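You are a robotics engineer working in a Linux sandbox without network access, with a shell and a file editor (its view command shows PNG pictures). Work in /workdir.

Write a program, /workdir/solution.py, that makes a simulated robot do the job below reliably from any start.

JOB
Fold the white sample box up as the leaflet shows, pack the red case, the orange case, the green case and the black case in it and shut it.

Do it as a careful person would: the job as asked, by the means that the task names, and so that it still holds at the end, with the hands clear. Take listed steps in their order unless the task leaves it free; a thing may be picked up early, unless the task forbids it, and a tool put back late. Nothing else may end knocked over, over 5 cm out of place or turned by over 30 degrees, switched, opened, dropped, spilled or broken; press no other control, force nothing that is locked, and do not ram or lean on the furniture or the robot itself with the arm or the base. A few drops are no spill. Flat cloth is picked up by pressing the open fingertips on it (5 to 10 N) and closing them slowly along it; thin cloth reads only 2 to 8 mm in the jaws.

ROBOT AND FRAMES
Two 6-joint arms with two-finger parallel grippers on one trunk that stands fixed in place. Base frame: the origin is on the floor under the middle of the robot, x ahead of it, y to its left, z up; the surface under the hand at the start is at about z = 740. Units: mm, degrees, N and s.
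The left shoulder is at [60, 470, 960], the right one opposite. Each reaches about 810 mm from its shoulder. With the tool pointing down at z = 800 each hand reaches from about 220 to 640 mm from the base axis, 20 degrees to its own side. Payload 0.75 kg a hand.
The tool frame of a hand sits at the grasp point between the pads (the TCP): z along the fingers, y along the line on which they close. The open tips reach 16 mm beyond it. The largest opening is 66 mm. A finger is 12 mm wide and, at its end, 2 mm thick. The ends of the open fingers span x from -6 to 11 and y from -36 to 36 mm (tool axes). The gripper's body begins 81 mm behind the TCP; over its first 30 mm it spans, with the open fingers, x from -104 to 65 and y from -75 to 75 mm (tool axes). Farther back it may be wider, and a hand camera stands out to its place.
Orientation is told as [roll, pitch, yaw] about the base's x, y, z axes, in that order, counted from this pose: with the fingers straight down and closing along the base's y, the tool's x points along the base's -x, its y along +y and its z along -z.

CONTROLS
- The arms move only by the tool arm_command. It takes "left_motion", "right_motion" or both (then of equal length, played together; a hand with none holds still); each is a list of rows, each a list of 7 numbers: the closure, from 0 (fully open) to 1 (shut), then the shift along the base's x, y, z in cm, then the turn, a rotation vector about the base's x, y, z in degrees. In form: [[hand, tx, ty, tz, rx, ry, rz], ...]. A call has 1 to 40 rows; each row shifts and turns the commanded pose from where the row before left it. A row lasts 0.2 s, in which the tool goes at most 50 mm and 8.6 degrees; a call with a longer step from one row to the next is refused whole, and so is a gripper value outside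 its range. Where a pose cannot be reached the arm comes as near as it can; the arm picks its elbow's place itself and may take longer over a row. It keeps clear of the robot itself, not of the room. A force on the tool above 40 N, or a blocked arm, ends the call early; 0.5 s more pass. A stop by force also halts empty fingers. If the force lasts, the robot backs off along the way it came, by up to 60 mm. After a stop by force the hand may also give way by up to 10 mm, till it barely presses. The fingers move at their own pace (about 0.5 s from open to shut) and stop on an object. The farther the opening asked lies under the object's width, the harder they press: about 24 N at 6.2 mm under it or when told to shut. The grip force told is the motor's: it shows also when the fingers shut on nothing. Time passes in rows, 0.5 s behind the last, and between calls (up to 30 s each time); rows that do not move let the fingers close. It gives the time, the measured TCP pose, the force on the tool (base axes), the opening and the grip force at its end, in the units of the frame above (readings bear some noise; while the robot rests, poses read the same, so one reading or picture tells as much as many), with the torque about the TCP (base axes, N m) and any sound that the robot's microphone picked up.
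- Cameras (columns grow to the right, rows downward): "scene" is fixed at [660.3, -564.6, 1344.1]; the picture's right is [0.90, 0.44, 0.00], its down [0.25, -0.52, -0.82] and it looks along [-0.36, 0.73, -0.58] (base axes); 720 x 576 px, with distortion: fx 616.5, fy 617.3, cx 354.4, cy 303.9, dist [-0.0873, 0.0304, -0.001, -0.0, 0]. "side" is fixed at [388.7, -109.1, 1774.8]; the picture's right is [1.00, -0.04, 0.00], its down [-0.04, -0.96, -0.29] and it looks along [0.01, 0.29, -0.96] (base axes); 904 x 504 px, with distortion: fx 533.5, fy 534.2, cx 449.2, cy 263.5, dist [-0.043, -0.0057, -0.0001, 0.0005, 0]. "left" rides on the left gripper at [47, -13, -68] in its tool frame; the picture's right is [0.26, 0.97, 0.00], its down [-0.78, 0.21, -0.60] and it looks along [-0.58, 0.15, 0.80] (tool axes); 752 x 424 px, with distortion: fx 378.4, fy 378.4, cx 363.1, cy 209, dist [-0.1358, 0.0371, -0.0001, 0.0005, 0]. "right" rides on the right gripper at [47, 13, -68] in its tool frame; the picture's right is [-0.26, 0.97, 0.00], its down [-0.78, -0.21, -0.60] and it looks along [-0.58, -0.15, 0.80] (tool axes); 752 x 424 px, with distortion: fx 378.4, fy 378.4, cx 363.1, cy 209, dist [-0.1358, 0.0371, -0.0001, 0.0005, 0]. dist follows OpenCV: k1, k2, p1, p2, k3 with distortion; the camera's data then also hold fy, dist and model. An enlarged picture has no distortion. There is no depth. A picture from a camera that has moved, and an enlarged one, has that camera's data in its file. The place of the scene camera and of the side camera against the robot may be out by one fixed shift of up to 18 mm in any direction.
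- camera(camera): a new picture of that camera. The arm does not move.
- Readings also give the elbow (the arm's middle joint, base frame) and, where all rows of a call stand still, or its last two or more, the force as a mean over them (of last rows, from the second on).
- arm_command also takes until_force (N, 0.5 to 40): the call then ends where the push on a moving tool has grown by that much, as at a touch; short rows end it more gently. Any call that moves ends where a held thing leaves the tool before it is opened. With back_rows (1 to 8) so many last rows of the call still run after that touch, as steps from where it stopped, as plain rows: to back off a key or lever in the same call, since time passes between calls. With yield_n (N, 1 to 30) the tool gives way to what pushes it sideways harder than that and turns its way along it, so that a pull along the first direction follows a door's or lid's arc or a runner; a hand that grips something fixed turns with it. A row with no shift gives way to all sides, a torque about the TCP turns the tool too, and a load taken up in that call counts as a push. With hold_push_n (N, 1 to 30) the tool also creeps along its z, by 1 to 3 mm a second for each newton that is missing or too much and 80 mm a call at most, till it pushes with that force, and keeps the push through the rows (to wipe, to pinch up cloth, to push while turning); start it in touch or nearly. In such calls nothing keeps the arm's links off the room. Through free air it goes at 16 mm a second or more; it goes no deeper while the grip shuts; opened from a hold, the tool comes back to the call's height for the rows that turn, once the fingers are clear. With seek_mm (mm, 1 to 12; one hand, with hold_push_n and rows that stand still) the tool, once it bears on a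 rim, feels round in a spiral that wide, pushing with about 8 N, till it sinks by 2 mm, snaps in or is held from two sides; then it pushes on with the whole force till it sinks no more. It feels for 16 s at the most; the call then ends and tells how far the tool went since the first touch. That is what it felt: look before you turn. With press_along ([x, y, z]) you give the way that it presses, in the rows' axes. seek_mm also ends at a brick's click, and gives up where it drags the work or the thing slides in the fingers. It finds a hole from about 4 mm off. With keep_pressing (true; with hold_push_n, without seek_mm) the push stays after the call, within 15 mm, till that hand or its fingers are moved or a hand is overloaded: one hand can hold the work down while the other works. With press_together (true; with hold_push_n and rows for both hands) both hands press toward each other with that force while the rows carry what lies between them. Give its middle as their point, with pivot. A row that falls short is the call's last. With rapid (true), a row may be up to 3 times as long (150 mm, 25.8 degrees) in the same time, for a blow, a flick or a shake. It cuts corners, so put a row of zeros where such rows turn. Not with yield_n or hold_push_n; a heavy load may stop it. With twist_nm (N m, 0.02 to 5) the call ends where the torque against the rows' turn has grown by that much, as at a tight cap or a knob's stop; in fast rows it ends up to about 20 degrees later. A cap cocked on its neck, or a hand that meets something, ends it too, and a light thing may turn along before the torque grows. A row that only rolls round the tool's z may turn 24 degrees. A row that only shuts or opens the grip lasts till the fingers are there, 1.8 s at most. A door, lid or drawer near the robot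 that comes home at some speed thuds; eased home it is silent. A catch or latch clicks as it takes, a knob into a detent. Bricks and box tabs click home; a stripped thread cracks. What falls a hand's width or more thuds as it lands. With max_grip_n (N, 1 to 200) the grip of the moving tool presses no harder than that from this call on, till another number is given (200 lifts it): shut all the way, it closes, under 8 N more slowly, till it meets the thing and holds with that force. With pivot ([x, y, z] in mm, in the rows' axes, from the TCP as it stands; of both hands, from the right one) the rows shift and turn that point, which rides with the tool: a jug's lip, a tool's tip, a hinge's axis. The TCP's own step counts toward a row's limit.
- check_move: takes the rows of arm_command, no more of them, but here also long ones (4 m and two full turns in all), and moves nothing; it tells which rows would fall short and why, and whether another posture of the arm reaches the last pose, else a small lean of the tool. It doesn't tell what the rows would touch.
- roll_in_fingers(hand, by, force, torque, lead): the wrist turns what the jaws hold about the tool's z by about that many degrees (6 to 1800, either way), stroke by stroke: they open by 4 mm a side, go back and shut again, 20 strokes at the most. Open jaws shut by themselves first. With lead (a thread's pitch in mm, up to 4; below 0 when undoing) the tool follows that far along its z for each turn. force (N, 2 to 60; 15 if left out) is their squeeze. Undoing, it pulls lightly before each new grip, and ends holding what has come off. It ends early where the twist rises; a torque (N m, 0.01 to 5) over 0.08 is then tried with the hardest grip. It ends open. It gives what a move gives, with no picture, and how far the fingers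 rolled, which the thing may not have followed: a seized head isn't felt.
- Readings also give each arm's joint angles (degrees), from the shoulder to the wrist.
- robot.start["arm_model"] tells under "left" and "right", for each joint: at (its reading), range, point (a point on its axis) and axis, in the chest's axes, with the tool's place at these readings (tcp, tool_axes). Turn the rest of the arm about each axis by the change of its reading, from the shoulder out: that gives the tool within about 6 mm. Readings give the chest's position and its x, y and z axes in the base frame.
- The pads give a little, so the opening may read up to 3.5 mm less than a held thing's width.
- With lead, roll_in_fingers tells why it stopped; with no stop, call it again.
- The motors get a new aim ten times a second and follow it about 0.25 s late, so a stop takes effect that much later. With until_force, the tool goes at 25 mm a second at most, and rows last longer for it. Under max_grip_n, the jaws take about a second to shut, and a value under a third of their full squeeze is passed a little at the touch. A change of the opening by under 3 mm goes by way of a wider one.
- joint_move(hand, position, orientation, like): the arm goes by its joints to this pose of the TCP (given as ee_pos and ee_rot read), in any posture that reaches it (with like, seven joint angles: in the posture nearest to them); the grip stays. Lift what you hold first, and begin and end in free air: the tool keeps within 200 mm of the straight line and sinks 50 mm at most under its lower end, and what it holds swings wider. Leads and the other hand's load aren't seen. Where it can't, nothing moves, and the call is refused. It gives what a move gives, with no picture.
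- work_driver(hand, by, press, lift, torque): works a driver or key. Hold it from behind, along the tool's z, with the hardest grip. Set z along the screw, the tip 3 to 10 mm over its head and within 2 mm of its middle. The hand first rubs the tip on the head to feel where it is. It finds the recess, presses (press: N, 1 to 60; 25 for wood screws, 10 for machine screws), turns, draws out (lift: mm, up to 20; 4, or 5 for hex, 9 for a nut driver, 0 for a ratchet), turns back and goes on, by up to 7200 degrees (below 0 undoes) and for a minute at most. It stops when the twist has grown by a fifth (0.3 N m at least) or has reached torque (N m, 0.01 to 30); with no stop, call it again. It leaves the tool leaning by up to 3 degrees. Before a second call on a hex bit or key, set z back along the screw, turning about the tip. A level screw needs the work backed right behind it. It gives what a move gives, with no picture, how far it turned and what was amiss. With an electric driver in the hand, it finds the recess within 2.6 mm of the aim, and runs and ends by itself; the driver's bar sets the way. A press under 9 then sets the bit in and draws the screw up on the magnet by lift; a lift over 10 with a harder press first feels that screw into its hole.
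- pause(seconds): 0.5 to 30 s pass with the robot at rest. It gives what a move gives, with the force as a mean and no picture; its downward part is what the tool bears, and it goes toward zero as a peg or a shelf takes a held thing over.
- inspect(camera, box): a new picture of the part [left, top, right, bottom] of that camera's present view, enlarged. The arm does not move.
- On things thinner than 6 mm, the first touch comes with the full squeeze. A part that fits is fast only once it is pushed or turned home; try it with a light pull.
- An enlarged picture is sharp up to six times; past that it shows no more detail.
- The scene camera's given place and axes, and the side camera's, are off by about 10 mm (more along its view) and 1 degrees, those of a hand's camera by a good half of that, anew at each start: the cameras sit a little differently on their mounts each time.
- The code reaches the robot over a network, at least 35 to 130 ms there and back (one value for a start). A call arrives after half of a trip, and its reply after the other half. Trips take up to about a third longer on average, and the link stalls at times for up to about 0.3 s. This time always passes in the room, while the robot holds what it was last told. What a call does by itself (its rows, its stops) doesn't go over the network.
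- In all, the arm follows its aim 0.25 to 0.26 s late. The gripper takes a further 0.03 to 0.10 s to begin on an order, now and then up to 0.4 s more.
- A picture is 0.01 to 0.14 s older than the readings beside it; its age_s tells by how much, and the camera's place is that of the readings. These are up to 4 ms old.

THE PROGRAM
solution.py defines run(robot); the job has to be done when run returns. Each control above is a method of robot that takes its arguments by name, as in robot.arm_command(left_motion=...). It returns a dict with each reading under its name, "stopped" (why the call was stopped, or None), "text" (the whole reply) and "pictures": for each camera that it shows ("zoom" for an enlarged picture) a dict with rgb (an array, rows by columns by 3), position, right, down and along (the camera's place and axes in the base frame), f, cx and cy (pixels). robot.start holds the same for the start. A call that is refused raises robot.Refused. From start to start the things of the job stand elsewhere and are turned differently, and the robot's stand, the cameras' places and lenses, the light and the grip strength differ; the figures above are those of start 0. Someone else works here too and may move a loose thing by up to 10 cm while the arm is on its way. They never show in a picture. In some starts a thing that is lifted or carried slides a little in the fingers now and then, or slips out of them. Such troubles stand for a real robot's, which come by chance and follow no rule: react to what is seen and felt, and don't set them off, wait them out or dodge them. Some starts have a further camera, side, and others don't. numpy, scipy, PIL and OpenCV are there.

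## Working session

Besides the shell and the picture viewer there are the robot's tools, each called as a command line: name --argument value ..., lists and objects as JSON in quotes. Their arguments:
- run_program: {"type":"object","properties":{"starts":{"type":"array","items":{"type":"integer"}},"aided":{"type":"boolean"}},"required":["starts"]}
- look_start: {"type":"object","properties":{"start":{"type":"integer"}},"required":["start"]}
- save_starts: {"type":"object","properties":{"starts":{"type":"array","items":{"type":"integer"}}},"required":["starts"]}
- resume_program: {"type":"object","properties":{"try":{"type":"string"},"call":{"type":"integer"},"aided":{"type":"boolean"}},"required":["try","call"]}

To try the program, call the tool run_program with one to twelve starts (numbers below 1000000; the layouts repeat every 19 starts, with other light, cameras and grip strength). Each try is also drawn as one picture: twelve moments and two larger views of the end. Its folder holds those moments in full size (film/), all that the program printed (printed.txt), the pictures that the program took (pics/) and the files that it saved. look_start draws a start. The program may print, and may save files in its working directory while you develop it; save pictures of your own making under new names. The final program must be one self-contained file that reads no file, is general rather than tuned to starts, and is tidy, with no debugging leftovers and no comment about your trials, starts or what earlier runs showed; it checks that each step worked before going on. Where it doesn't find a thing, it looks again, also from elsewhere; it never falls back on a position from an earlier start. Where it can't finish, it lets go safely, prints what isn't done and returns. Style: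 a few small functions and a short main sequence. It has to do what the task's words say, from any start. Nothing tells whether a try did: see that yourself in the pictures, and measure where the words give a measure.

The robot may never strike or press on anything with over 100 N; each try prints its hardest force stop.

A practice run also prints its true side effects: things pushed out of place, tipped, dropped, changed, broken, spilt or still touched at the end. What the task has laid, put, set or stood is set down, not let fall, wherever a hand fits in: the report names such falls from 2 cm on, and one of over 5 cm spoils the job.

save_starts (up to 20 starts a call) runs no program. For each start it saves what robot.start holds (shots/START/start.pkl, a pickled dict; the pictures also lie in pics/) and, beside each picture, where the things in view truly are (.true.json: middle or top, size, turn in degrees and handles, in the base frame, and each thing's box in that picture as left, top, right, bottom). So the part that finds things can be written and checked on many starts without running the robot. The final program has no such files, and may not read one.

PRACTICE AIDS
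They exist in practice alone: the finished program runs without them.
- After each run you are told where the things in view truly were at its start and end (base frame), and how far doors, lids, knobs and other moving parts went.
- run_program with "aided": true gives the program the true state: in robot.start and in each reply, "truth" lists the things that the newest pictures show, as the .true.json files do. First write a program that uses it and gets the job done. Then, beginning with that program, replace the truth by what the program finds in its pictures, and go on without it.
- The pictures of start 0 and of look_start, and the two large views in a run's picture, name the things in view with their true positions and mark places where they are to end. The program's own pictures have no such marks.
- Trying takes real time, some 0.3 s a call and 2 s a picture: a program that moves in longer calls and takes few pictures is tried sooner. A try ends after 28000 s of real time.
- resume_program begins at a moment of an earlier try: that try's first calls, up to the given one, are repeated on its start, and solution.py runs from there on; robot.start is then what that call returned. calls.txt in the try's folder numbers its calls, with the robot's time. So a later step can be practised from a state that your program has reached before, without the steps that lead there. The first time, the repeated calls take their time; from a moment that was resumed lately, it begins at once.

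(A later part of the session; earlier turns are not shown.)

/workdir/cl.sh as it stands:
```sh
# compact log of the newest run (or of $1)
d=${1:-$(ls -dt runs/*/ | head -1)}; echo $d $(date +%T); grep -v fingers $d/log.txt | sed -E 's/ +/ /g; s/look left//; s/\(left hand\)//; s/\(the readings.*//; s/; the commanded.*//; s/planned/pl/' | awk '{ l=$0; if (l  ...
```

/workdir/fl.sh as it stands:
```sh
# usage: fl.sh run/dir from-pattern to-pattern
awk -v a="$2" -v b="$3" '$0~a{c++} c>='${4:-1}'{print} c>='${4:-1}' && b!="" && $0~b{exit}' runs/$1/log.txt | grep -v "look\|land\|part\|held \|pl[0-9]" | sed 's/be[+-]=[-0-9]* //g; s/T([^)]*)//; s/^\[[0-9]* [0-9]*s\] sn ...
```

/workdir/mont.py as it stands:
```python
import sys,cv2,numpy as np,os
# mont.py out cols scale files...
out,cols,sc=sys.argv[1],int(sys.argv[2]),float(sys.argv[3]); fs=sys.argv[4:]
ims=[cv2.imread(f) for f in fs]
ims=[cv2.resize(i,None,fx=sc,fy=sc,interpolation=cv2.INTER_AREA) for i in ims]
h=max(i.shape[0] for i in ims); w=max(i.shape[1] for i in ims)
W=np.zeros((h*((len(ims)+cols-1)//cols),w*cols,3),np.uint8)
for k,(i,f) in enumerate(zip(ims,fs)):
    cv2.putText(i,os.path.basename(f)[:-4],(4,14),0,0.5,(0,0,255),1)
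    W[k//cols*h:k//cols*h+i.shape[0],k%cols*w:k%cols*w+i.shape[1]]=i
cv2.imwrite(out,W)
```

```bash
cd /workdir; awk '/^\[(5[0-9][0-9]|6[0-1][0-9]) /' runs/076_start118/log.txt | sed 's/be[+-]=[-0-9]* //g; s/  */ /g; s/(the readings.*//' | cut -c1-210 | tail -70
```

```text
[502 918s] look left 0.76 E(431 61 y7) rim~80 | T(432 63 741 y7 t0) s-=89 fe-=90 rim=90 w+=94 w-=31
[502 918s] fold wing- 30 -1
[505 923s] land [ -0.3 -30.9 0.6] in 30.2 [ 4. -6. 18.]
[506 924s] closed [ -0.3 -30. 1.8] [ 4. -3. 15.]
[506 924s] held inside 28.3 w 59.5 sq 5
[508 934s] part 144 [ 2.6 -21.2 3. ] w 8.8/17.0 sq 0
[512 941s] look left 0.73 E(432 58 y5) rim~80 | T(434 62 741 y5 t0) s-=89 fe-=90 rim=90 w+=94 w-=74
[512 941s] fold wing- 73 -1
[516 953s] sweep [ 1.7 -30.6 1.6] 16.3 0.1 d -39 [-6. 1. 25.] [-27. 47.4 84.1 -18.4 82.9 65. ] [-26.6 47.5 83.1 -18.3 82.4 65. ]
[521 970s] look left 0.78 E(434 59 y6) rim~80 | T(435 62 741 y6 t0) s-=89 fe-=90 rim=90 w+=94 w-=91
[521 970s] fold flap 0 1
[524 976s] land [ -0.9 -23.7 1. ] in 25.5 [ 6. -4. 22.]
[525 977s] closed [ -1.3 -21.6 1.5] [ 1. 7. 23.]
[525 977s] held inside 22.9 w 58.9 sq 11
[526 984s] part 64 [ -2. -15.4 2.1] w 43.1/50.5 sq 6
[530 990s] look left 0.85 E(433 58 y5) | T(436 63 741 y6 t0) s+=89 s-=89 w+=94 w-=91 flap=32
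[530 990s] fold flap 31 1
[533 995s] land [ -0.8 -30.1 0.5] in 29.9 [ 8. -2. 18.]
[534 996s] closed [ -1.5 -29.4 1.7] [-3. 3. 18.]
[534 996s] held inside 27.9 w 59.4 sq 5
[535 1002s] part 91 [ -2.9 -22.5 2.1] w 34.8/41.6 sq 0
[539 1008s] look left 0.85 E(433 58 y5) | T(436 63 741 y6 t0) s+=89 s-=89 w+=94 w-=91 flap=52
[541 1014s] adrift right [ 3.3 -1.5 3.1 -0. -0.5 -0.5]
[542 1015s] reset [ 1.3 -0.9 5.9 0.2 0.1 -0.2]
[545 1019s] anchor tip [ 40.9 -11.5 17.5] err [ 2.9 -2.5 -1.5] f [-3. -4. 13.] w 0.2 23.1
[551 1033s] lift tip [-82.3 82.1 110.6] err [ 0.2 4.1 -5.2] f [-16. 26. -5.] w 1.8 29.6
[553 1033s] snap lift T(437 61 751 y8 t7) s+=88 fe+=90 F=89 rim=85 in=94 lid=61 w-=89 flap=52
[559 1052s] rest tip [-80.3 145.1 173.6] err [ 2.2 -0.6 3.7] f [ 0. -2. -8.] w 36.1 0.0
[561 1052s] snap rest T(433 65 741 y6 t0) s+=89 s-=89 fe+=90 fe-=90 F=89 rim=85 in=94 w-=90 flap=52
[566 1060s] look left 0.64 E(432 60 y6) be+~74 rim~80 | T(433 65 741 y6 t0) s-=89 fe-=90 rim=85 bk=18 lid=23 w+=94 w-=90 flap=52
[567 1064s] tuck 3.9 1 50 [ 91. 270.3]
[569 1070s] look right 0.56 E(430 64 y5) rim~80 in~99 be+~74 | T(433 65 741 y6 t0) s+=89 s-=89 fe+=90 fe-=90 F=89 rim=85 in=94 flap=52
[574 1081s] o5 tip [-9.4 99.4 64.9] err [2.6 0.3 3.4] f [-9. 6. 7.] w 66.0 0.1
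[576 1081s] snap o5 T(434 64 741 y6 t0) fe+=90 fe-=90 F=89 rim=85 in=94 bk=42 lid=71 w-=90
[577 1083s] !! stopped in row 8 (left hand): the force on the tool passed its limit at 42 N 
[577 1083s] FAIL the left arm was stopped in row 8 (left hand): the force on the tool passed its limit at 42 N 
[584 1108s] adrift right [ 0.5 0.4 1.7 -0.3 0.5 -0.1]
[585 1109s] reset [ 2.9 1.7 1.7 0. -0.1 0.3]
[586 1112s] adrift left [ 2.2 -1.1 6.2 -0.5 -0.6 -1.5]
[587 1113s] reset [ 2.4 -0.9 3.6 -0.6 -0.2 0.2]
[588 1113s] strip [ 5. 5.6 8.6 13.2 22.9] table 19 75 T(458 13 741 y8 t0) s-=89 fe-=90 rim=85 bk=26 lid=33 w+=93 w-=88 flap=52
[590 1114s] look left 0.40 E(443 87 y8) flap~87 lid~92 bk~86 be+~75 rim~80 | T(458 13 741 y8 t0) s+=89 s-=89 rim=85 bk=26 lid=33 w+=93 w-=88 flap=52
[591 1114s] look side 0.63 E(458 12 y8) be+~74 rim~80 | T(458 13 741 y8 t0) s+=89 s-=89 rim=85 bk=26 lid=33 w+=93 w-=88 flap=52
[593 1120s] look left 0.64 E(455 10 y8) rim~79 be+~75 | T(458 13 741 y8 t0) s-=89 fe-=90 rim=85 bk=26 lid=33 w+=93 w-=88 flap=52
[593 1120s] bring [-19.2 49.6 0. 0. 0. -3.7]
[601 1132s] look side 0.53 E(438 61 y4) rim~79 | T(439 61 741 y4 t0) s-=89 fe+=90 fe-=90 F=89 rim=85 in=94 bk=26 lid=33 w-=88
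[603 1135s] look left 0.60 E(437 58 y4) rim~80 in~99 | T(439 61 741 y4 t0) s-=89 fe-=90 rim=85 in=94 bk=26 lid=33 w+=93 w-=88 flap=52
[604 1138s] tuck 3.9 1 50 [ 91.2 270.2]
[606 1144s] look right 0.53 E(435 60 y4) rim~79 in~99 be+~76 | T(439 61 741 y4 t0) s+=89 s-=89 fe+=90 fe-=90 F=89 rim=85 in=94 flap=52
[610 1154s] o5 tip [-8.3 98.1 63.4] err [ 3.7 -1. 1.9] f [-7. 6. 6.] w 66.0 0.1
[612 1154s] snap o5 T(439 60 741 y4 t0) fe+=90 fe-=90 F=89 rim=85 in=94 bk=47 lid=67 w-=88
[613 1156s] !! stopped in row 9 (left hand): the force on the tool passed its limit at 41 N 
[613 1156s] FAIL the left arm was stopped in row 9 (left hand): the force on the tool passed its limit at 41 N 
```

```bash
cd /workdir; cat src/d_see.py
```

```text
# ---------------------------------------------------------------- seeing
SURE = .55                                  # share of the box's edges that a picture must confirm


def camera_pose(picture):
    return frame(np.array([picture['right'], picture['down'], picture['along']]).T, picture['position'])


def project(picture, camera, points):
    p = (np.asarray(points) - camera[:3, 3]) @ camera[:3, :3]
    depth = np.maximum(p[..., 2], 1e-3)
    x, y = p[..., 0] / depth, p[..., 1] / depth
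    k1, k2, p1, p2, k3 = picture.get('dist', np.zeros(5))
    r = np.minimum(x * x + y * y, 3)
    scale = 1 + r * (k1 + r * (k2 + r * k3))
    u = x * scale + 2 * p1 * x * y + p2 * (r + 2 * x * x)
    v = y * scale + 2 * p2 * x * y + p1 * (r + 2 * y * y)
    return np.stack([picture['f'] * u + picture['cx'], picture.get('fy', picture['f']) * v + picture['cy']], -1)


def sample(image, pixels):
    pixels = np.clip(pixels, -9, 9999).astype('f4')
    return cv2.remap(image, pixels[..., 0], pixels[..., 1], cv2.INTER_LINEAR, borderMode=cv2.BORDER_REPLICATE)


def disc(size):
    return cv2.getStructuringElement(cv2.MORPH_ELLIPSE, (size, size))


def hue(rgb):
    return rgb / (rgb.sum(-1, keepdims=True) + 1.)


def warmth(hues):
    return hues[..., 0] - hues[..., 2]


class View:
    """A picture prepared for finding the card's edges: card is paler than the table and its own cut faces, even in shade."""

    def __init__(self, name, picture):
        self.name, self.picture = name, picture
        rgb = picture['rgb'].astype('f4')
        blue = cv2.GaussianBlur(rgb[..., 2], (0, 0), .8)
        top = np.percentile(blue, 97)
        pale = cv2.GaussianBlur(np.minimum((rgb[..., 2] + 4) / (rgb[..., 0] + 4), 1.1), (0, 0), .8)
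        self.white, self.crisp = pale + .2 * blue / top, .25 * pale + .85 * blue / top
        self.bright = cv2.GaussianBlur(rgb.max(2), (0, 0), .8) / top
        dark = cv2.morphologyEx((self.bright < .36).astype('u1'), cv2.MORPH_OPEN, disc(13))
        self.robot = cv2.dilate(dark, disc(9))

    def normals(self, camera, points, along, outward):
        """Pixels of edge points, the edges' normals there, and pixels moved along them per mm in x, y, z."""
        pixels = project(self.picture, camera, points)
        slopes = np.stack([project(self.picture, camera, points + e * .1) - pixels for e in np.eye(3)], 2) * 10
        tangent = unit(np.einsum('nij,nj->ni', slopes, along))
        normal = np.c_[tangent[:, 1], -tangent[:, 0]]
        normal *= np.sign(np.einsum('ni,nij,nj->n', normal, slopes, outward))[:, None]
        return pixels, normal, np.einsum('ni,nij->nj', normal, slopes)

    def inside(self, pixels):
        return ((pixels > 3) & (pixels < np.array(self.white.shape[::-1]) - 4)).all(-1)

    def clear(self, pixels):
        """Which pixels lie in the picture and off the robot."""
        rows = pixels if pixels.ndim == 3 else np.r_[pixels, [[0, 0]]][None]
        return self.inside(pixels) & (sample(self.robot, rows) == 0).ravel()[:pixels[..., 0].size].reshape(pixels.shape[:-1])

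    def steps(self, pixels, normal, reach, fingers=False):
        """Distance along each normal to the likeliest step from light to dark, and its height (0 for none)."""
        span = np.arange(-np.ceil(reach.max()) - 2, np.ceil(reach.max()) + 2.1, .5)
        line = pixels[:, None] + normal[:, None] * span[:, None]
        images = [np.minimum(self.bright, .6)] * 2 if fingers else (self.white, self.crisp)
        values = np.array([sample(image, line) for image in images])
        drop, fine = (values[..., :-4] - values[..., 4:]) * (self.inside(line) if fingers else self.clear(line))[:, 2:-2]
        span, rows = span[2:-2], np.arange(len(pixels))
        nearness = np.where(abs(span) <= reach[:, None], 1 - .5 * (span / reach[:, None]) ** 2, 0)
        best = np.clip(np.argmax((np.minimum(drop, .22) + .05 * drop) * nearness, 1), 2, len(span) - 3)
        for _ in range(3):
            uphill = np.sign(fine[rows, best + 1] - fine[rows, best - 1]).astype(int)
            best = np.clip(best + uphill * (fine[rows, best + uphill] > fine[rows, best]), 2, len(span) - 3)
        a, b, c = (fine[rows, best + k] for k in (-1, 0, 1))
        offset, height = span[best] + .25 * np.clip((a - c) / (a - 2 * b + c - 1e-9), -2, 2), np.maximum(b, drop[rows, best])
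        return offset, height * ((height > .07) & (a > 0) & (c > 0) & (abs(offset) < reach + 1))


def level_grid(centre, reach, height, step):
    """Points on a level plane round a centre; rows run along x and columns along y."""
    span = np.arange(-reach, reach + step / 2, step)
    return np.stack(np.meshgrid(centre[0] + span, centre[1] + span, [height], indexing='ij'), -1)[:, :, 0]


def slot(name):
    """Where a crease's angle sits in the state."""
    return 5 + NAMES.index(name)


def carried(owners, creases):
    """Which of these panels turn with any of the creases."""
    return CARRIED_BY[owners][:, [NAMES.index(name) - 1 for name in creases]].any(1)


class World:
    """Joint estimate of the box's pose, its crease angles and the errors of arms and cameras."""
    POSE, ANGLES = slice(0, 6), slice(6, 20)
    ERRORS = {'left': slice(20, 37), 'right': slice(37, 54), 'scene': slice(54, 60), 'side': slice(60, 66)}

    def __init__(self, robot):
        self.robot = robot
        self.state = np.zeros(66)
        fixed = [12, 12, 20, 1, 1, 1]
        self.cov = np.diag(np.r_[np.zeros(20), ARM_SIGMA, ARM_SIGMA, fixed, fixed] ** 2)
        self.arms = {side: Arm(robot, side, self.state[self.ERRORS[side]]) for side in ('left', 'right')}
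        self.left, self.right = self.arms.values()
        self.left.partner, self.right.partner = self.right, self.left
        self.misses = {name: 0 for name in ('scene', 'side') if name in robot.start['pictures']}
        self.calibrated, self.cases, self.station, self.room, self.table_hue = [], {}, None, None, None

    def box(self, state=None):
        s = self.state if state is None else state
        return frame(turn(Z * s[5]), s[:3])

    def frames(self, state=None):
        s = self.state if state is None else state
        return panel_frames(self.box(s), s[self.ANGLES])

    def corners(self):
        return np.concatenate([apply(pose, np.c_[outline, np.zeros(len(outline))])
                               for pose, (*_, outline) in zip(self.frames(), PANELS.values())])

    def angle(self, name):
        return self.state[slot(name)]

    def expect(self, name, angle, sigma):
        k = slot(name)
        self.state[k], self.cov[k], self.cov[:, k] = angle, 0, 0
        self.cov[k, k] = sigma ** 2

    def doubt(self, sigma, *names):
        for name in names:
            self.expect(name, self.angle(name), sigma)

    def loosen(self, shift, spin):
        """Allow for the box having slid on the table."""
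        self.cov[[0, 1, 5], [0, 1, 5]] += np.array([shift, shift, spin]) ** 2
        k = 6 + np.flatnonzero(CARRIED_BY[1:] @ (abs(self.state[self.ANGLES]) > 3))
        self.cov[k, k] += 1.2 ** 2

    def place(self, x, y, yaw):
        self.state[self.POSE] = x, y, TABLE + HALF, 0, 0, yaw

    def view(self, name, points=None, margin=0.):
        """A new picture; from a fixed camera, an enlarged one of the place round these points."""
        if name in self.arms:
            k = np.arange(66)[self.ERRORS[name]][:11]
            self.cov[k, k] += np.r_[.03, .03, .03, .08, .08, .08, 0, 0, .3, .3, .3] ** 2
        elif points is not None:
            whole = self.robot.start['pictures'][name]
            size = np.array(whole['rgb'].shape[1::-1])
            around = np.concatenate([points + margin * way for way in (X, -X, Y, -Y)])
            pixels = np.clip(project(whole, self.camera(name, whole), around), 0, size)
            half = size * np.clip(np.ptp(pixels, axis=0) / size / 2, .09, .5).max()
            middle = np.clip((pixels.min(0) + pixels.max(0)) / 2, half, size - half)
            part = [int(round(v)) for v in np.r_[middle - half, middle + half]]
            return View(name, self.robot.inspect(camera=name, box=part)['pictures']['zoom'])
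        return View(name, self.robot.camera(camera=name)['pictures'][name])

    def camera(self, name, picture, state=None):
        errors = (self.state if state is None else state)[self.ERRORS[name]]
        if name not in self.arms:
            return camera_pose(picture) @ frame(turn(errors[3:]), errors[:3])
        arm = self.arms[name]
        q = solve_joints(arm.shoulder, camera_pose(picture) @ np.linalg.inv(arm.mount))
        return arm.true_tool(q, errors) @ arm.true_mount(errors)

    def pixels(self, view, points):
        return project(view.picture, self.camera(view.name, view.picture), points)

    def pose_slopes(self, pose_of, part):
        """How a pose shifts and turns with each number of one part of the state."""
        pose, slopes = pose_of(self.state), np.zeros((6, 66))
        for k in range(66)[part]:
            slopes[:, k] = gap(pose, pose_of(self.state + .05 * (np.arange(66) == k))) / .05
        return slopes

    @staticmethod
    def rigid_rows(slope, points, centre):
        return np.c_[slope, np.radians(np.cross(points - centre, slope))]

    def card_rows(self, view, state, camera, slopes):
        """Pixels and normals of the visible card edges, and how they move with the state."""
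        frames = self.frames(state)
        owners, points, along, outward = box_edges(frames, camera)
        pixels, normal, slope = view.normals(camera, points, along, outward)
        rows = -self.rigid_rows(slope, points, camera[:3, 3]) @ slopes
        rows[:, self.POSE] = self.rigid_rows(slope, points, state[:3])
        for k, panel in enumerate(NAMES[1:]):
            point, axis = crease(panel)
            moment = np.radians(np.cross(points - apply(frames[k + 1], point), slope))
            rows[:, 6 + k] = moment @ frames[k + 1][:3, :3] @ axis * CARRIED_BY[owners, k]
        keep = view.clear(pixels)
        return pixels[keep], normal[keep], rows[keep], owners[keep]

    def finger_rows(self, view, state, mount, slopes):
        points, along, inward = finger_edges(self.arms[view.name].width)
        pixels, normal, slope = view.normals(mount, points, along, inward)
        rows, keep = -self.rigid_rows(slope, points, mount[:3, 3]) @ slopes, view.inside(pixels)
        return pixels[keep], normal[keep], rows[keep], np.zeros(keep.sum(), int)

    def fit(self, view, state, widest, skip=(), fingers=False):
        """Pull the estimate onto the edges in a picture; gives state, covariance, and hit and panel per edge point."""
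        def camera(s):
            return self.arms[view.name].true_mount(s[part]) if fingers else self.camera(view.name, view.picture, s)

        part = self.ERRORS[view.name]
        slopes = self.pose_slopes(camera, part)
        for limit in [r for r in (45, 45, 30, 30, 20, 20, 14, 10, 7, 5, 3, 3) if r <= widest]:
            edges = (self.finger_rows if fingers else self.card_rows)(view, state, camera(state), slopes)
            pixels, normal, rows, owners = (values[~carried(edges[3], skip)] for values in edges)
            if len(pixels) < 12:
                return self.state.copy(), self.cov, np.zeros(0, bool), np.zeros(0, int)
            reach = np.minimum(3 + 2.5 * np.sqrt(np.einsum('ij,ij->i', rows @ self.cov, rows)), limit)
            offset, height = view.steps(pixels, normal, reach, fingers)
            target, miss = offset + rows @ (state - self.state), offset * .5
            for _ in range(4):
                weight = (height > 0) / (1 + (miss / (reach / 4)) ** 2) / (1 + reach / 3) ** 2
                cov = np.linalg.solve(np.eye(66) + self.cov @ ((rows.T * weight) @ rows), self.cov)
                change = cov @ (rows.T @ (weight * target))
                miss = target - rows @ change
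            state = self.state + change
        return state, (cov + cov.T) / 2, (height > 0) & (abs(miss) < 1.3), owners

    def search(self, view, shift, spin, skip):
        """The few poses of the box, this near to the present one, whose edges best match the picture."""
        camera, step = self.camera(view.name, view.picture), 3 if shift < 60 else 5
        owners, points, _, outward = box_edges(self.frames(), camera)
        chosen, eye, count = np.flatnonzero(~carried(owners, skip))[::step - 1], camera[:3, 3], int(shift / step)
        grid = level_grid(self.state, shift + 350, TABLE + 3, step)
        pixels = self.pixels(view, grid)
        white = np.where(view.clear(pixels), sample(view.white, pixels), np.float32('nan'))
        windows, found = np.lib.stride_tricks.sliding_window_view(white, (2 * count + 1,) * 2), []
        for yaw in np.arange(-spin, spin + 1, 2.5):
            sides = []
            for probe in (-step - .5, step + .5):
                rays = apply(about(self.state[:3], Z * yaw), points[chosen] + outward[chosen] * probe) - eye
                cells = (eye + rays * (TABLE + 3 - eye[2]) / rays[:, 2:] - grid[0, 0])[:, :2] / step - count
                sides.append(windows[tuple(np.clip(cells.round(), 0, len(windows) - 1).astype(int).T)])
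            score = np.nansum(np.clip(sides[0] - sides[1], 0, .25) - .08, 0)
            found.append((score.max(), yaw, *(np.array(divmod(score.argmax(), len(score))) - count) * step))
        peaks = sorted(f for k, f in enumerate(found) if f == max(found[max(k - 2, 0):k + 3]))[-3:]
        return [self.state + np.r_[x, y, 0, 0, 0, yaw, np.zeros(60)]
                for score, yaw, x, y in peaks if score >= min(peaks[-1][0], .7 * peaks[-1][0])]

    def likeliest(self, view, state, guesses):
        """The three guesses at some crease angles whose edges show best in the picture."""
        camera, scores = self.camera(view.name, view.picture, state), []
        for guess in guesses:
            owners, *edges = box_edges(self.frames(self.guessed(state, guess)), camera)
            pixels, normal, _ = view.normals(camera, *edges)
            keep = carried(owners, guess) & view.clear(pixels)
            heights = view.steps(pixels[keep], normal[keep], np.full(keep.sum(), 2.5))[1] if keep.any() else 0
            scores.append(np.sum(np.minimum(heights, .25) - .06))
        peaks = [k for k in np.argsort(scores) if scores[k] == max(scores[max(k - 2, 0):k + 3])]
        return [guesses[k] for k in peaks[-3:]]

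    @staticmethod
    def guessed(state, guess):
        out = state.copy()
        out[[slot(name) for name in guess]] = list(guess.values())
        return out

    def look(self, view, guesses=({},), shift=0, spin=0, widest=14, subject=()):
        """Update the estimate from a picture, seeking the box this far round its place and trying guesses at some
        crease angles. Tells whether its edges were found, those of the subject or the first guessed panel among them."""
        before, fits, loose = (self.state.copy(), self.cov.copy()), [], guesses[0]
        subject = [*subject, *loose][:1]
        RECORD(self, view, guesses, shift, spin, widest)  #D
        if shift:
            self.loosen(shift / 2, spin / 2)
        starts = self.search(view, shift, spin, loose) if shift else [before[0]]
        if loose:
            poses = [self.fit(view, start, widest, loose) for start in starts]
            starts = [max(poses, key=lambda fit: fit[2].sum() - .5 * len(fit[2]))[0]]
        for guess in self.likeliest(view, starts[0], guesses) if loose else guesses:
            for panel, angle in guess.items():
                self.expect(panel, angle, 5)
            for start in starts:
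                state, cov, hits, owners = self.fit(view, self.guessed(start, guess), widest)
                own = hits[carried(owners, subject)] if subject else hits
                share = min(hits.sum() / max(len(hits), 40 + shift), own.sum() / max(len(own), 24) + .15)
                fits.append((hits.sum() - .5 * len(hits) + 30 * (share > SURE), share, state, cov))
        _, share, state, cov = max(fits, key=lambda fit: fit[0])
        DEBUG(self, view, state, share)  #D
        self.state[:], self.cov = (state, cov) if share > SURE else before
        return share > SURE

    def aim(self, arm, point, distance=250., spin=0., lean=(0, 0)):
        """Point a hand's camera at a point, leaning the hand outward as far as its reach needs."""
        outward, poses = turn(Z * heading(point - arm.shoulder)), []
        for far in np.arange(0, 1.5, .25):
            pose = hand_pose(Z * 0, outward @ [lean[0] + far * .7, lean[1], -1], outward @ turn(Z * spin / (1 + far)) @ Y)
            poses.append(arm.viewing(pose, point, distance + 60 * far))
        arm.swing(max(poses, key=lambda pose: min(arm.slack(pose), 2)), OPEN)

    def calibrate(self, arm):
        """Learn where a hand and its camera truly are by looking at the box from several sides."""
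        views, good = [(270, 0, (0, 0)), (220, 50, (.1, .5)), (220, -50, (.1, -.5)), (200, 0, (-.2, 0)), (200, 90, (.6, 0))], 0
        for distance, spin, lean in views:
            self.aim(arm, apply(self.box(), (0, -10, 0)), distance, spin, lean)
            view = self.view(arm.side)
            if not good:
                state, cov, hits, _ = self.fit(view, self.state.copy(), 45, fingers=True)
                if hits.sum() > .45 * max(len(hits), 30):
                    self.state[:], self.cov = state, cov
            good += good and self.look(view, widest=45) or self.look(view, shift=57, spin=12, widest=45) or \
                self.look(view, shift=140, spin=30, widest=45)
        log('calibrated', good, arm.errors)  #D
        if good < 3:
            raise Failed(f'the {arm.side} camera did not find the box')
        self.calibrated.append(arm)

    def glance(self, patience, guesses, shift, spin):
        """Seek the box with the fixed cameras, leaving out those that have lately missed it this often."""
        for name in sorted(self.misses, key=self.misses.get):
            if self.misses[name] < patience:
                if self.look(self.view(name, self.corners(), shift), guesses, shift, spin):
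                    self.misses[name] = 0
                    return True
                self.misses[name] += 1
        return False

    def track(self, arm, guesses=({},), shift=27, spin=12):
        """Find the box anew after touching it: with a fixed camera if one sees it, and then with the hand's."""
        subject = list(guesses[0])[:1]
        middle = np.r_[np.multiply(PANELS[(subject + ['bottom'])[0]][1], .8), 15]
        found = self.glance(2, guesses, shift, spin)
        if found and self.look(self.view(arm.side), widest=20, subject=subject):
            return
        for turned in (0, 40, -40):
            self.aim(arm, apply(self.box(), middle), 225 + shift, turned)
            if self.look(self.view(arm.side), guesses, 0 if found and not turned else shift, spin, 20):
                return
            found = found or self.glance(9, guesses, 130, 45)
            shift, spin = (27, 12) if found else (130, 45)
        if not found:
            raise Failed('the box was lost from sight')

    def card_at(self, arm, points, distance, lean=0.):
        """At what share of these points of the box's frame a hand's camera sees card rather than table."""
        points = apply(self.box(), points)
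        self.aim(arm, points.mean(0), distance, lean=(lean, 0))
        view = self.view(arm.side)
        pixels = self.pixels(view, points)
        hues = hue(sample(cv2.blur(view.picture['rgb'], (3, 3)), pixels[None]))[0][view.clear(pixels)]
        STRIP(view, pixels, hues)  #D
        return np.mean(warmth(hues) < .6 * warmth(self.table_hue)) if len(hues) else 1.


# ---------------------------------------------------------------- the table and the cases
CASE, LABEL = (46., 17.), (34., 22.)        # a case's width and height, and its label's sides
COLOURS = {'red': (.67, .28, .23), 'orange': (.93, .57, .25), 'green': (.34, .62, .45), 'black': (.2, .18, .17)}
WORKSPACE = np.array([450., 0., TABLE])


def tint(paint):
    """Hue and brightness of a paint, given as a share of the label's white."""
    strength = np.linalg.norm(paint - paint.mean())
    return np.r_[unit(paint - paint.mean()) * max(strength - .04, 0) / (strength + .06), paint.max()]


def cases_in(world, view, centre=WORKSPACE, reach=560, top=TABLE + CASE[1]):
    """The cases in a picture, found by their white labels: colour -> pose on the table."""
    grid, found = level_grid(centre, reach, top, 1.), []
    pixels = world.pixels(view, grid)
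    rgb = sample(view.picture['rgb'], pixels).astype('f4') * view.inside(pixels)[..., None]
    pale = cv2.morphologyEx(rgb.min(2), cv2.MORPH_CLOSE, disc(3))
    for level in np.linspace(.4, .85, 10) * pale.max():
        for outline in cv2.findContours((pale > level).astype('u1'), cv2.RETR_LIST, cv2.CHAIN_APPROX_SIMPLE)[0]:
            (column, row), sides, angle = cv2.minAreaRect(outline)
            misfit = np.hypot(max(sides) - LABEL[0], min(sides) - LABEL[1])
            if misfit > 7 or cv2.contourArea(cv2.convexHull(outline)) < .82 * np.prod(sides):
                continue
            pose = frame(turn(Z * (90 * (sides[0] > sides[1]) - angle)), grid[0, 0] * [1, 1, 0] + [row, column, TABLE])
            ring, label = (apply(pose, [(x, y * s, 0) for x in np.linspace(-14, 14, 8) for s in (-1, 1)]) for y in (17, 8))
            ring, label = (sample(rgb, (points - grid[0, 0])[None, :, 1::-1])[0] for points in (ring, label))
            white = np.percentile(label, 70, axis=0) + 1
            paint = np.median(ring, 0) / white
            misfit += 25 * (ring / white).std(0).mean() + 20 * max(paint.min() - .45, 0)
            near = min(np.linalg.norm((pose[:3, 3] - arm.shoulder)[:2]) for arm in world.arms.values()) < 800
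            if misfit < 8 and paint.min() < .65 and white.min() > .55 * pale.max() and near:
                found.append((misfit, pose, paint))
    found.sort(key=lambda case: case[0])
    found = [case for k, case in enumerate(found) if all(np.linalg.norm((case[1] - other[1])[:3, 3]) > 30 for other in found[:k])]
    PAINTS(found)  #D
    unlike = np.array([[np.linalg.norm(tint(paint) - tint(np.array(usual))) for *_, paint in found] for usual in COLOURS.values()])
    return {list(COLOURS)[i]: found[k][1] for i, k in zip(*linear_sum_assignment(np.minimum(unlike, .34))) if unlike[i, k] < .34}
```

```bash
cd /workdir; ls runs/076_start118/dbg | tail -50 | tr '\n' ' '; python3 mont.py v/m.png 2 0.9 runs/076_start118/dbg/*_zlift.jpg runs/076_start118/dbg/*_ylift.jpg runs/076_start118/dbg/*_zrest.jpg runs/076_start118/dbg/575_zo5.jpg; grep -h -E "snap (lift|rest)|anchor tip|lift tip" runs/07[56]_start*/log.txt | sed 's/[fb]e[+-]=[-0-9]* //g; s/s[+-]=[-0-9]* //g; s/  */ /g' | cut -c1-150
```

```text
415_left.jpg 432_left.jpg 454_left.jpg 465_left.jpg 474_left.jpg 484_left.jpg 493_left.jpg 502_left.jpg 512_left.jpg 521_left.jpg 530_left.jpg 539_left.jpg 552_zlift.jpg 553_ylift.jpg 560_zrest.jpg 561_yrest.jpg 566_left.jpg 569_right.jpg 575_zo5.jpg 576_yo5.jpg 588_strip.jpg 590_left.jpg 591_side.jpg 593_left.jpg 601_side.jpg 603_left.jpg 606_right.jpg 611_zo5.jpg 612_yo5.jpg 624_strip.jpg 625_side.jpg 627_left.jpg 628_side.jpg 630_left.jpg 633_right.jpg 638_zo5.jpg 639_yo5.jpg 649_strip.jpg 650_side.jpg 652_left.jpg 653_side.jpg 655_left.jpg 663_side.jpg 664_left.jpg 667_right.jpg 673_zo5.jpg 674_yo5.jpg 686_strip.jpg 687_side.jpg 688_left.jpg [562 1018s] anchor tip [35.5 -8.2 18.2] err [-2.5 0.8 -0.8] f [14. 14. 13.] w 0.0 21.3
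[567 1032s] lift tip [-85.7 76.2 111.9] err [-3.2 -1.9 -3.8] f [-13. 20. -5.] w 2.0 29.7
[569 1032s] snap lift T(419 56 744 y11 t1) F=89 rim=83 in=96 lid=38 w-=86 flap=56
[577 1051s] snap rest T(418 59 741 y8 t0) F=89 rim=83 in=96 bk=24 w-=88 flap=56
[719 1313s] anchor tip [ 38.5 -10.8 18.6] err [ 0.5 -1.8 -0.4] f [14. 14. 15.] w 0.1 22.4
[723 1326s] lift tip [-83.9 77.9 111.5] err [-1.4 -0.2 -4.2] f [-14. 23. -3.] w 1.8 33.5
[725 1326s] snap lift T(416 38 743 y7 t1) F=90 rim=77 in=102 bk=57 lid=25 w-=90
[733 1346s] snap rest T(414 43 741 y5 t0) F=90 rim=77 in=102 bk=27 lid=10 w-=89 flap=52
[465 910s] anchor tip [37.5 -8.6 18.3] err [-0.5 0.4 -0.7] f [ 1. 4. 13.] w 0.0 17.1
[471 925s] lift tip [-81.8 78.8 114.3] err [ 0.7 0.7 -1.4] f [-13. 22. -2.] w 2.0 21.8
[473 925s] snap lift T(428 59 741 y9 t0) F=89 rim=89 in=90 bk=73 lid=9 w-=90 flap=56
[481 943s] snap rest T(428 59 741 y9 t0) F=89 rim=89 in=90 w-=90 flap=56
[585 1038s] anchor tip [ 38.7 -10.5 19.2] err [ 0.7 -1.5 0.2] f [ 4. 3. 15.] w 0.1 25.6
[589 1051s] lift tip [-87.4 81.4 107.6] err [-4.9 3.3 -8.2] f [-17. 26. -4.] w 2.1 32.8
[591 1051s] snap lift T(431 50 750 y13 t6) F=89 rim=86 in=93 lid=70 w-=84 flap=54
[599 1069s] snap rest T(431 55 741 y6 t0) F=89 rim=86 in=93 bk=12 w-=90 flap=54
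[612 1091s] anchor tip [ 36.3 -10.1 19.5] err [-1.7 -1.1 0.5] f [-2. -1. 15.] w 0.0 24.2
[616 1105s] lift tip [-83. 81. 114.6] err [-0.5 2.9 -1.1] f [-13. 24. 0.] w 1.9 32.8
[618 1105s] snap lift T(431 55 741 y6 t0) F=89 rim=86 in=93 bk=66 lid=22 w-=90 flap=49
[626 1123s] snap rest T(431 55 741 y6 t0) F=89 rim=86 in=93 lid=19 w-=89 flap=49
[589 1044s] anchor tip [38.9 -9.5 17.8] err [ 0.9 -0.5 -1.2] f [17. 18. 11.] w 0.0 26.0
[594 1059s] lift tip [-82.5 78. 111.2] err [-0. -0.1 -4.5] f [-13. 21. -5.] w 2.0 33.4
[596 1059s] snap lift T(432 64 742 y6 t0) F=89 rim=93 in=86 bk=73 lid=9 w-=91 flap=55
[604 1077s] snap rest T(432 64 741 y6 t0) F=89 rim=93 in=86 w-=91 flap=55
[503 932s] anchor tip [36.9 -9. 18.2] err [-1.1 -0. -0.8] f [14. 15. 15.] w 0.1 25.4
[507 945s] lift tip [-83.7 80.9 112.6] err [-1.2 2.8 -3.1] f [-13. 19. -4.] w 1.6 32.8
[509 945s] snap lift T(438 57 741 y4 t0) F=89 rim=89 in=90 bk=72 lid=9 w-=90 flap=54
[517 963s] snap rest T(438 57 741 y4 t0) F=89 rim=89 in=90 w-=88 flap=54
[504 930s] anchor tip [ 39.5 -10.2 17.8] err [ 1.5 -1.2 -1.2] f [16. 19. 13.] w 0.1 24.3
[508 943s] lift tip [-83.3 78. 112.8] err [-0.8 -0.1 -2.9] f [-13. 21. -4.] w 1.9 31.0
[510 943s] snap lift T(436 58 741 y7 t0) F=89 rim=85 in=94 bk=73 lid=8 w-=90 flap=56
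[518 962s] snap rest T(436 58 741 y7 t0) F=89 rim=85 in=94 w-=90 flap=56
[579 1020s] anchor tip [37.8 -8.4 18.4] err [-0.2 0.6 -0.6] f [17. 18. 10.] w 0.0 24.6
[585 1034s] lift tip [-82.6 78.8 114.7] err [-0.1 0.8 -1. ] f [-15. 23. -1.] w 1.6 33.5
[587 1034s] snap lift T(438 57 741 y1 t0) F=89 rim=94 in=85 bk=73 lid=9 w-=90 flap=55
[595 1053s] snap rest T(438 57 741 y1 t0) F=89 rim=94 in=85 bk=36 w-=90 flap=55
[545 1019s] anchor tip [ 40.9 -11.5 17.5] err [ 2.9 -2.5 -1.5] f [-3. -4. 13.] w 0.2 23.1
[551 1033s] lift tip [-82.3 82.1 110.6] err [ 0.2 4.1 -5.2] f [-16. 26. -5.] w 1.8 29.6
[553 1033s] snap lift T(437 61 751 y8 t7) F=89 rim=85 in=94 lid=61 w-=89 flap=52
[561 1052s] snap rest T(433 65 741 y6 t0) F=89 rim=85 in=94 w-=90 flap=52
[626 1163s] anchor tip [37.6 -9.8 18.5] err [-0.4 -0.8 -0.5] f [15. 14. 15.] w 0.0 23.7
[631 1176s] lift tip [-82.3 81.9 109.7] err [ 0.2 3.9 -6. ] f [-16. 28. -5.] w 2.2 33.4
[633 1176s] snap lift T(431 56 752 y11 t8) F=89 rim=86 in=93 lid=69 w-=88 flap=56
[641 1194s] snap rest T(428 60 741 y8 t0) F=89 rim=86 in=93 w-=90 flap=56
[651 1213s] anchor tip [37.6 -8.6 18.6] err [-0.4 0.4 -0.4] f [ 3. 5. 14.] w 0.0 25.6
[655 1226s] lift tip [-82. 78.8 111.6] err [ 0.5 0.7 -4.1] f [-14. 23. -6.] w 1.7 33.2
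[657 1226s] snap lift T(427 60 741 y9 t0) F=89 rim=86 in=93 bk=72 lid=16 w-=90 flap=51
[665 1244s] snap rest T(427 61 741 y8 t0) F=89 rim=86 in=93 lid=16 w-=90 flap=51
[521 994s] anchor tip [36.7 -8.9 18.1] err [-1.3 0.1 -0.9] f [16. 18. 14.] w 0.0 23.0
[527 1008s] lift tip [-82.3 77.4 111.4] err [ 0.2 -0.7 -4.3] f [-14. 21. -4.] w 1.8 33.3
[529 1008s] snap lift T(427 56 741 y5 t0) F=89 rim=88 in=91 bk=73 lid=8 w-=90 flap=57
[537 1026s] snap rest T(427 56 741 y5 t0) F=89 rim=88 in=91 bk=36 w-=89 flap=57
[557 1204s] anchor tip [37.5 -8.8 17. ] err [-0.5 0.2 -2. ] f [ 6. 6. 12.] w 0.3 21.4
[561 1217s] lift tip [-82.2 79.9 113.1] err [ 0.3 1.8 -2.6] f [-12. 18. -1.] w 1.9 27.1
[563 1217s] snap lift T(426 69 741 y6 t0) F=89 rim=86 in=93 bk=68 lid=16 w-=90 flap=55
[571 1237s] snap rest T(426 69 741 y6 t0) F=89 rim=86 in=93 lid=8 w-=90 flap=55
[572 1116s] anchor tip [ 36.9 -10. 18.1] err [-1.1 -1. -0.9] f [13. 13. 13.] w 0.0 19.6
[576 1129s] lift tip [-82.1 78.5 112. ] err [ 0.4 0.4 -3.7] f [-13. 20. -3.] w 1.9 24.8
[578 1129s] snap lift T(435 58 741 y5 t0) F=89 rim=89 in=90 bk=71 lid=11 w-=90 flap=61
[586 1148s] snap rest T(435 58 741 y4 t0) F=89 rim=89 in=90 bk=35 w-=90 flap=61
[539 1037s] anchor tip [ 37. -10. 17.6] err [-1. -1. -1.4] f [-1. -1. 17.] w 0.0 25.6
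[544 1051s] lift tip [-82.4 78.2 114.6] err [ 0.1 0.2 -1.2] f [-12. 20. 1.] w 2.0 33.1
[546 1051s] snap lift T(434 60 741 y5 t0) F=89 rim=93 in=86 bk=74 lid=8 w-=90 flap=53
[554 1070s] snap rest T(434 60 741 y5 t0) F=89 rim=93 in=86 bk=36 w-=90 flap=53
[567 1069s] anchor tip [37.9 -9.2 18.3] err [-0.1 -0.2 -0.7] f [-8. -7. 10.] w 0.0 19.0
[572 1083s] lift tip [-81.3 79.6 115.7] err [ 1.2 1.5 -0.1] f [-11. 21. 2.] w 1.9 24.1
[574 1083s] snap lift T(436 58 741 y4 t0) F=89 rim=81 in=98 bk=72 lid=10 w-=90 flap=56
[582 1101s] snap rest T(436 58 741 y4 t0) F=89 rim=81 in=98 bk=35 w-=90 flap=56
[500 988s] anchor tip [40.2 -9.9 19.2] err [ 2.2 -0.9 0.3] f [17. 18. 11.] w 0.0 17.2
[504 1000s] lift tip [-84.2 78.2 109.1] err [-1.7 0.1 -6.6] f [-11. 18. -4.] w 1.9 23.3
[506 1000s] snap lift T(428 62 742 y6 t0) F=89 rim=89 in=90 bk=74 lid=8 w-=90 flap=55
[514 1019s] snap rest T(427 62 741 y6 t0) F=89 rim=89 in=90 bk=36 w-=90 flap=55
[564 1119s] anchor tip [38.5 -9.4 17.5] err [ 0.5 -0.4 -1.5] f [11. 12. 12.] w 0.0 25.1
[569 1132s] lift tip [-85. 77.8 110.4] err [-2.5 -0.3 -5.4] f [-12. 18. -3.] w 1.8 32.0
[571 1132s] snap lift T(427 69 743 y6 t1) F=89 rim=83 in=96 lid=28 w-=89 flap=54
[579 1151s] snap rest T(426 71 741 y5 t0) F=89 rim=83 in=96 lid=14 w-=89 flap=54
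[597 1132s] anchor tip [36.9 -9.1 18.7] err [-1.1 -0.1 -0.3] f [12. 12. 13.] w 0.0 25.4
[602 1146s] lift tip [-83.5 78.9 111.9] err [-1. 0.8 -3.9] f [-12. 22. -4.] w 1.9 32.2
[604 1146s] snap lift T(435 63 741 y5 t0) F=89 rim=89 in=90 bk=73 lid=9 w-=90 flap=52
[612 1165s] snap rest T(435 63 741 y5 t0) F=89 rim=89 in=90 bk=36 w-=90 flap=52
[569 1156s] anchor tip [ 39.1 -10.2 17.8] err [ 1.1 -1.2 -1.2] f [16. 18. 12.] w 0.0 23.5
[576 1172s] lift tip [-82. 77.1 113. ] err [ 0.5 -1. -2.7] f [-12. 21. -4.] w 1.8 32.9
[578 1172s] snap lift T(423 62 741 y9 t0) F=89 rim=89 in=90 bk=73 lid=9 w-=90 flap=55
[586 1191s] snap rest T(423 62 741 y9 t0) F=89 rim=89 in=90 w-=90 flap=55
```

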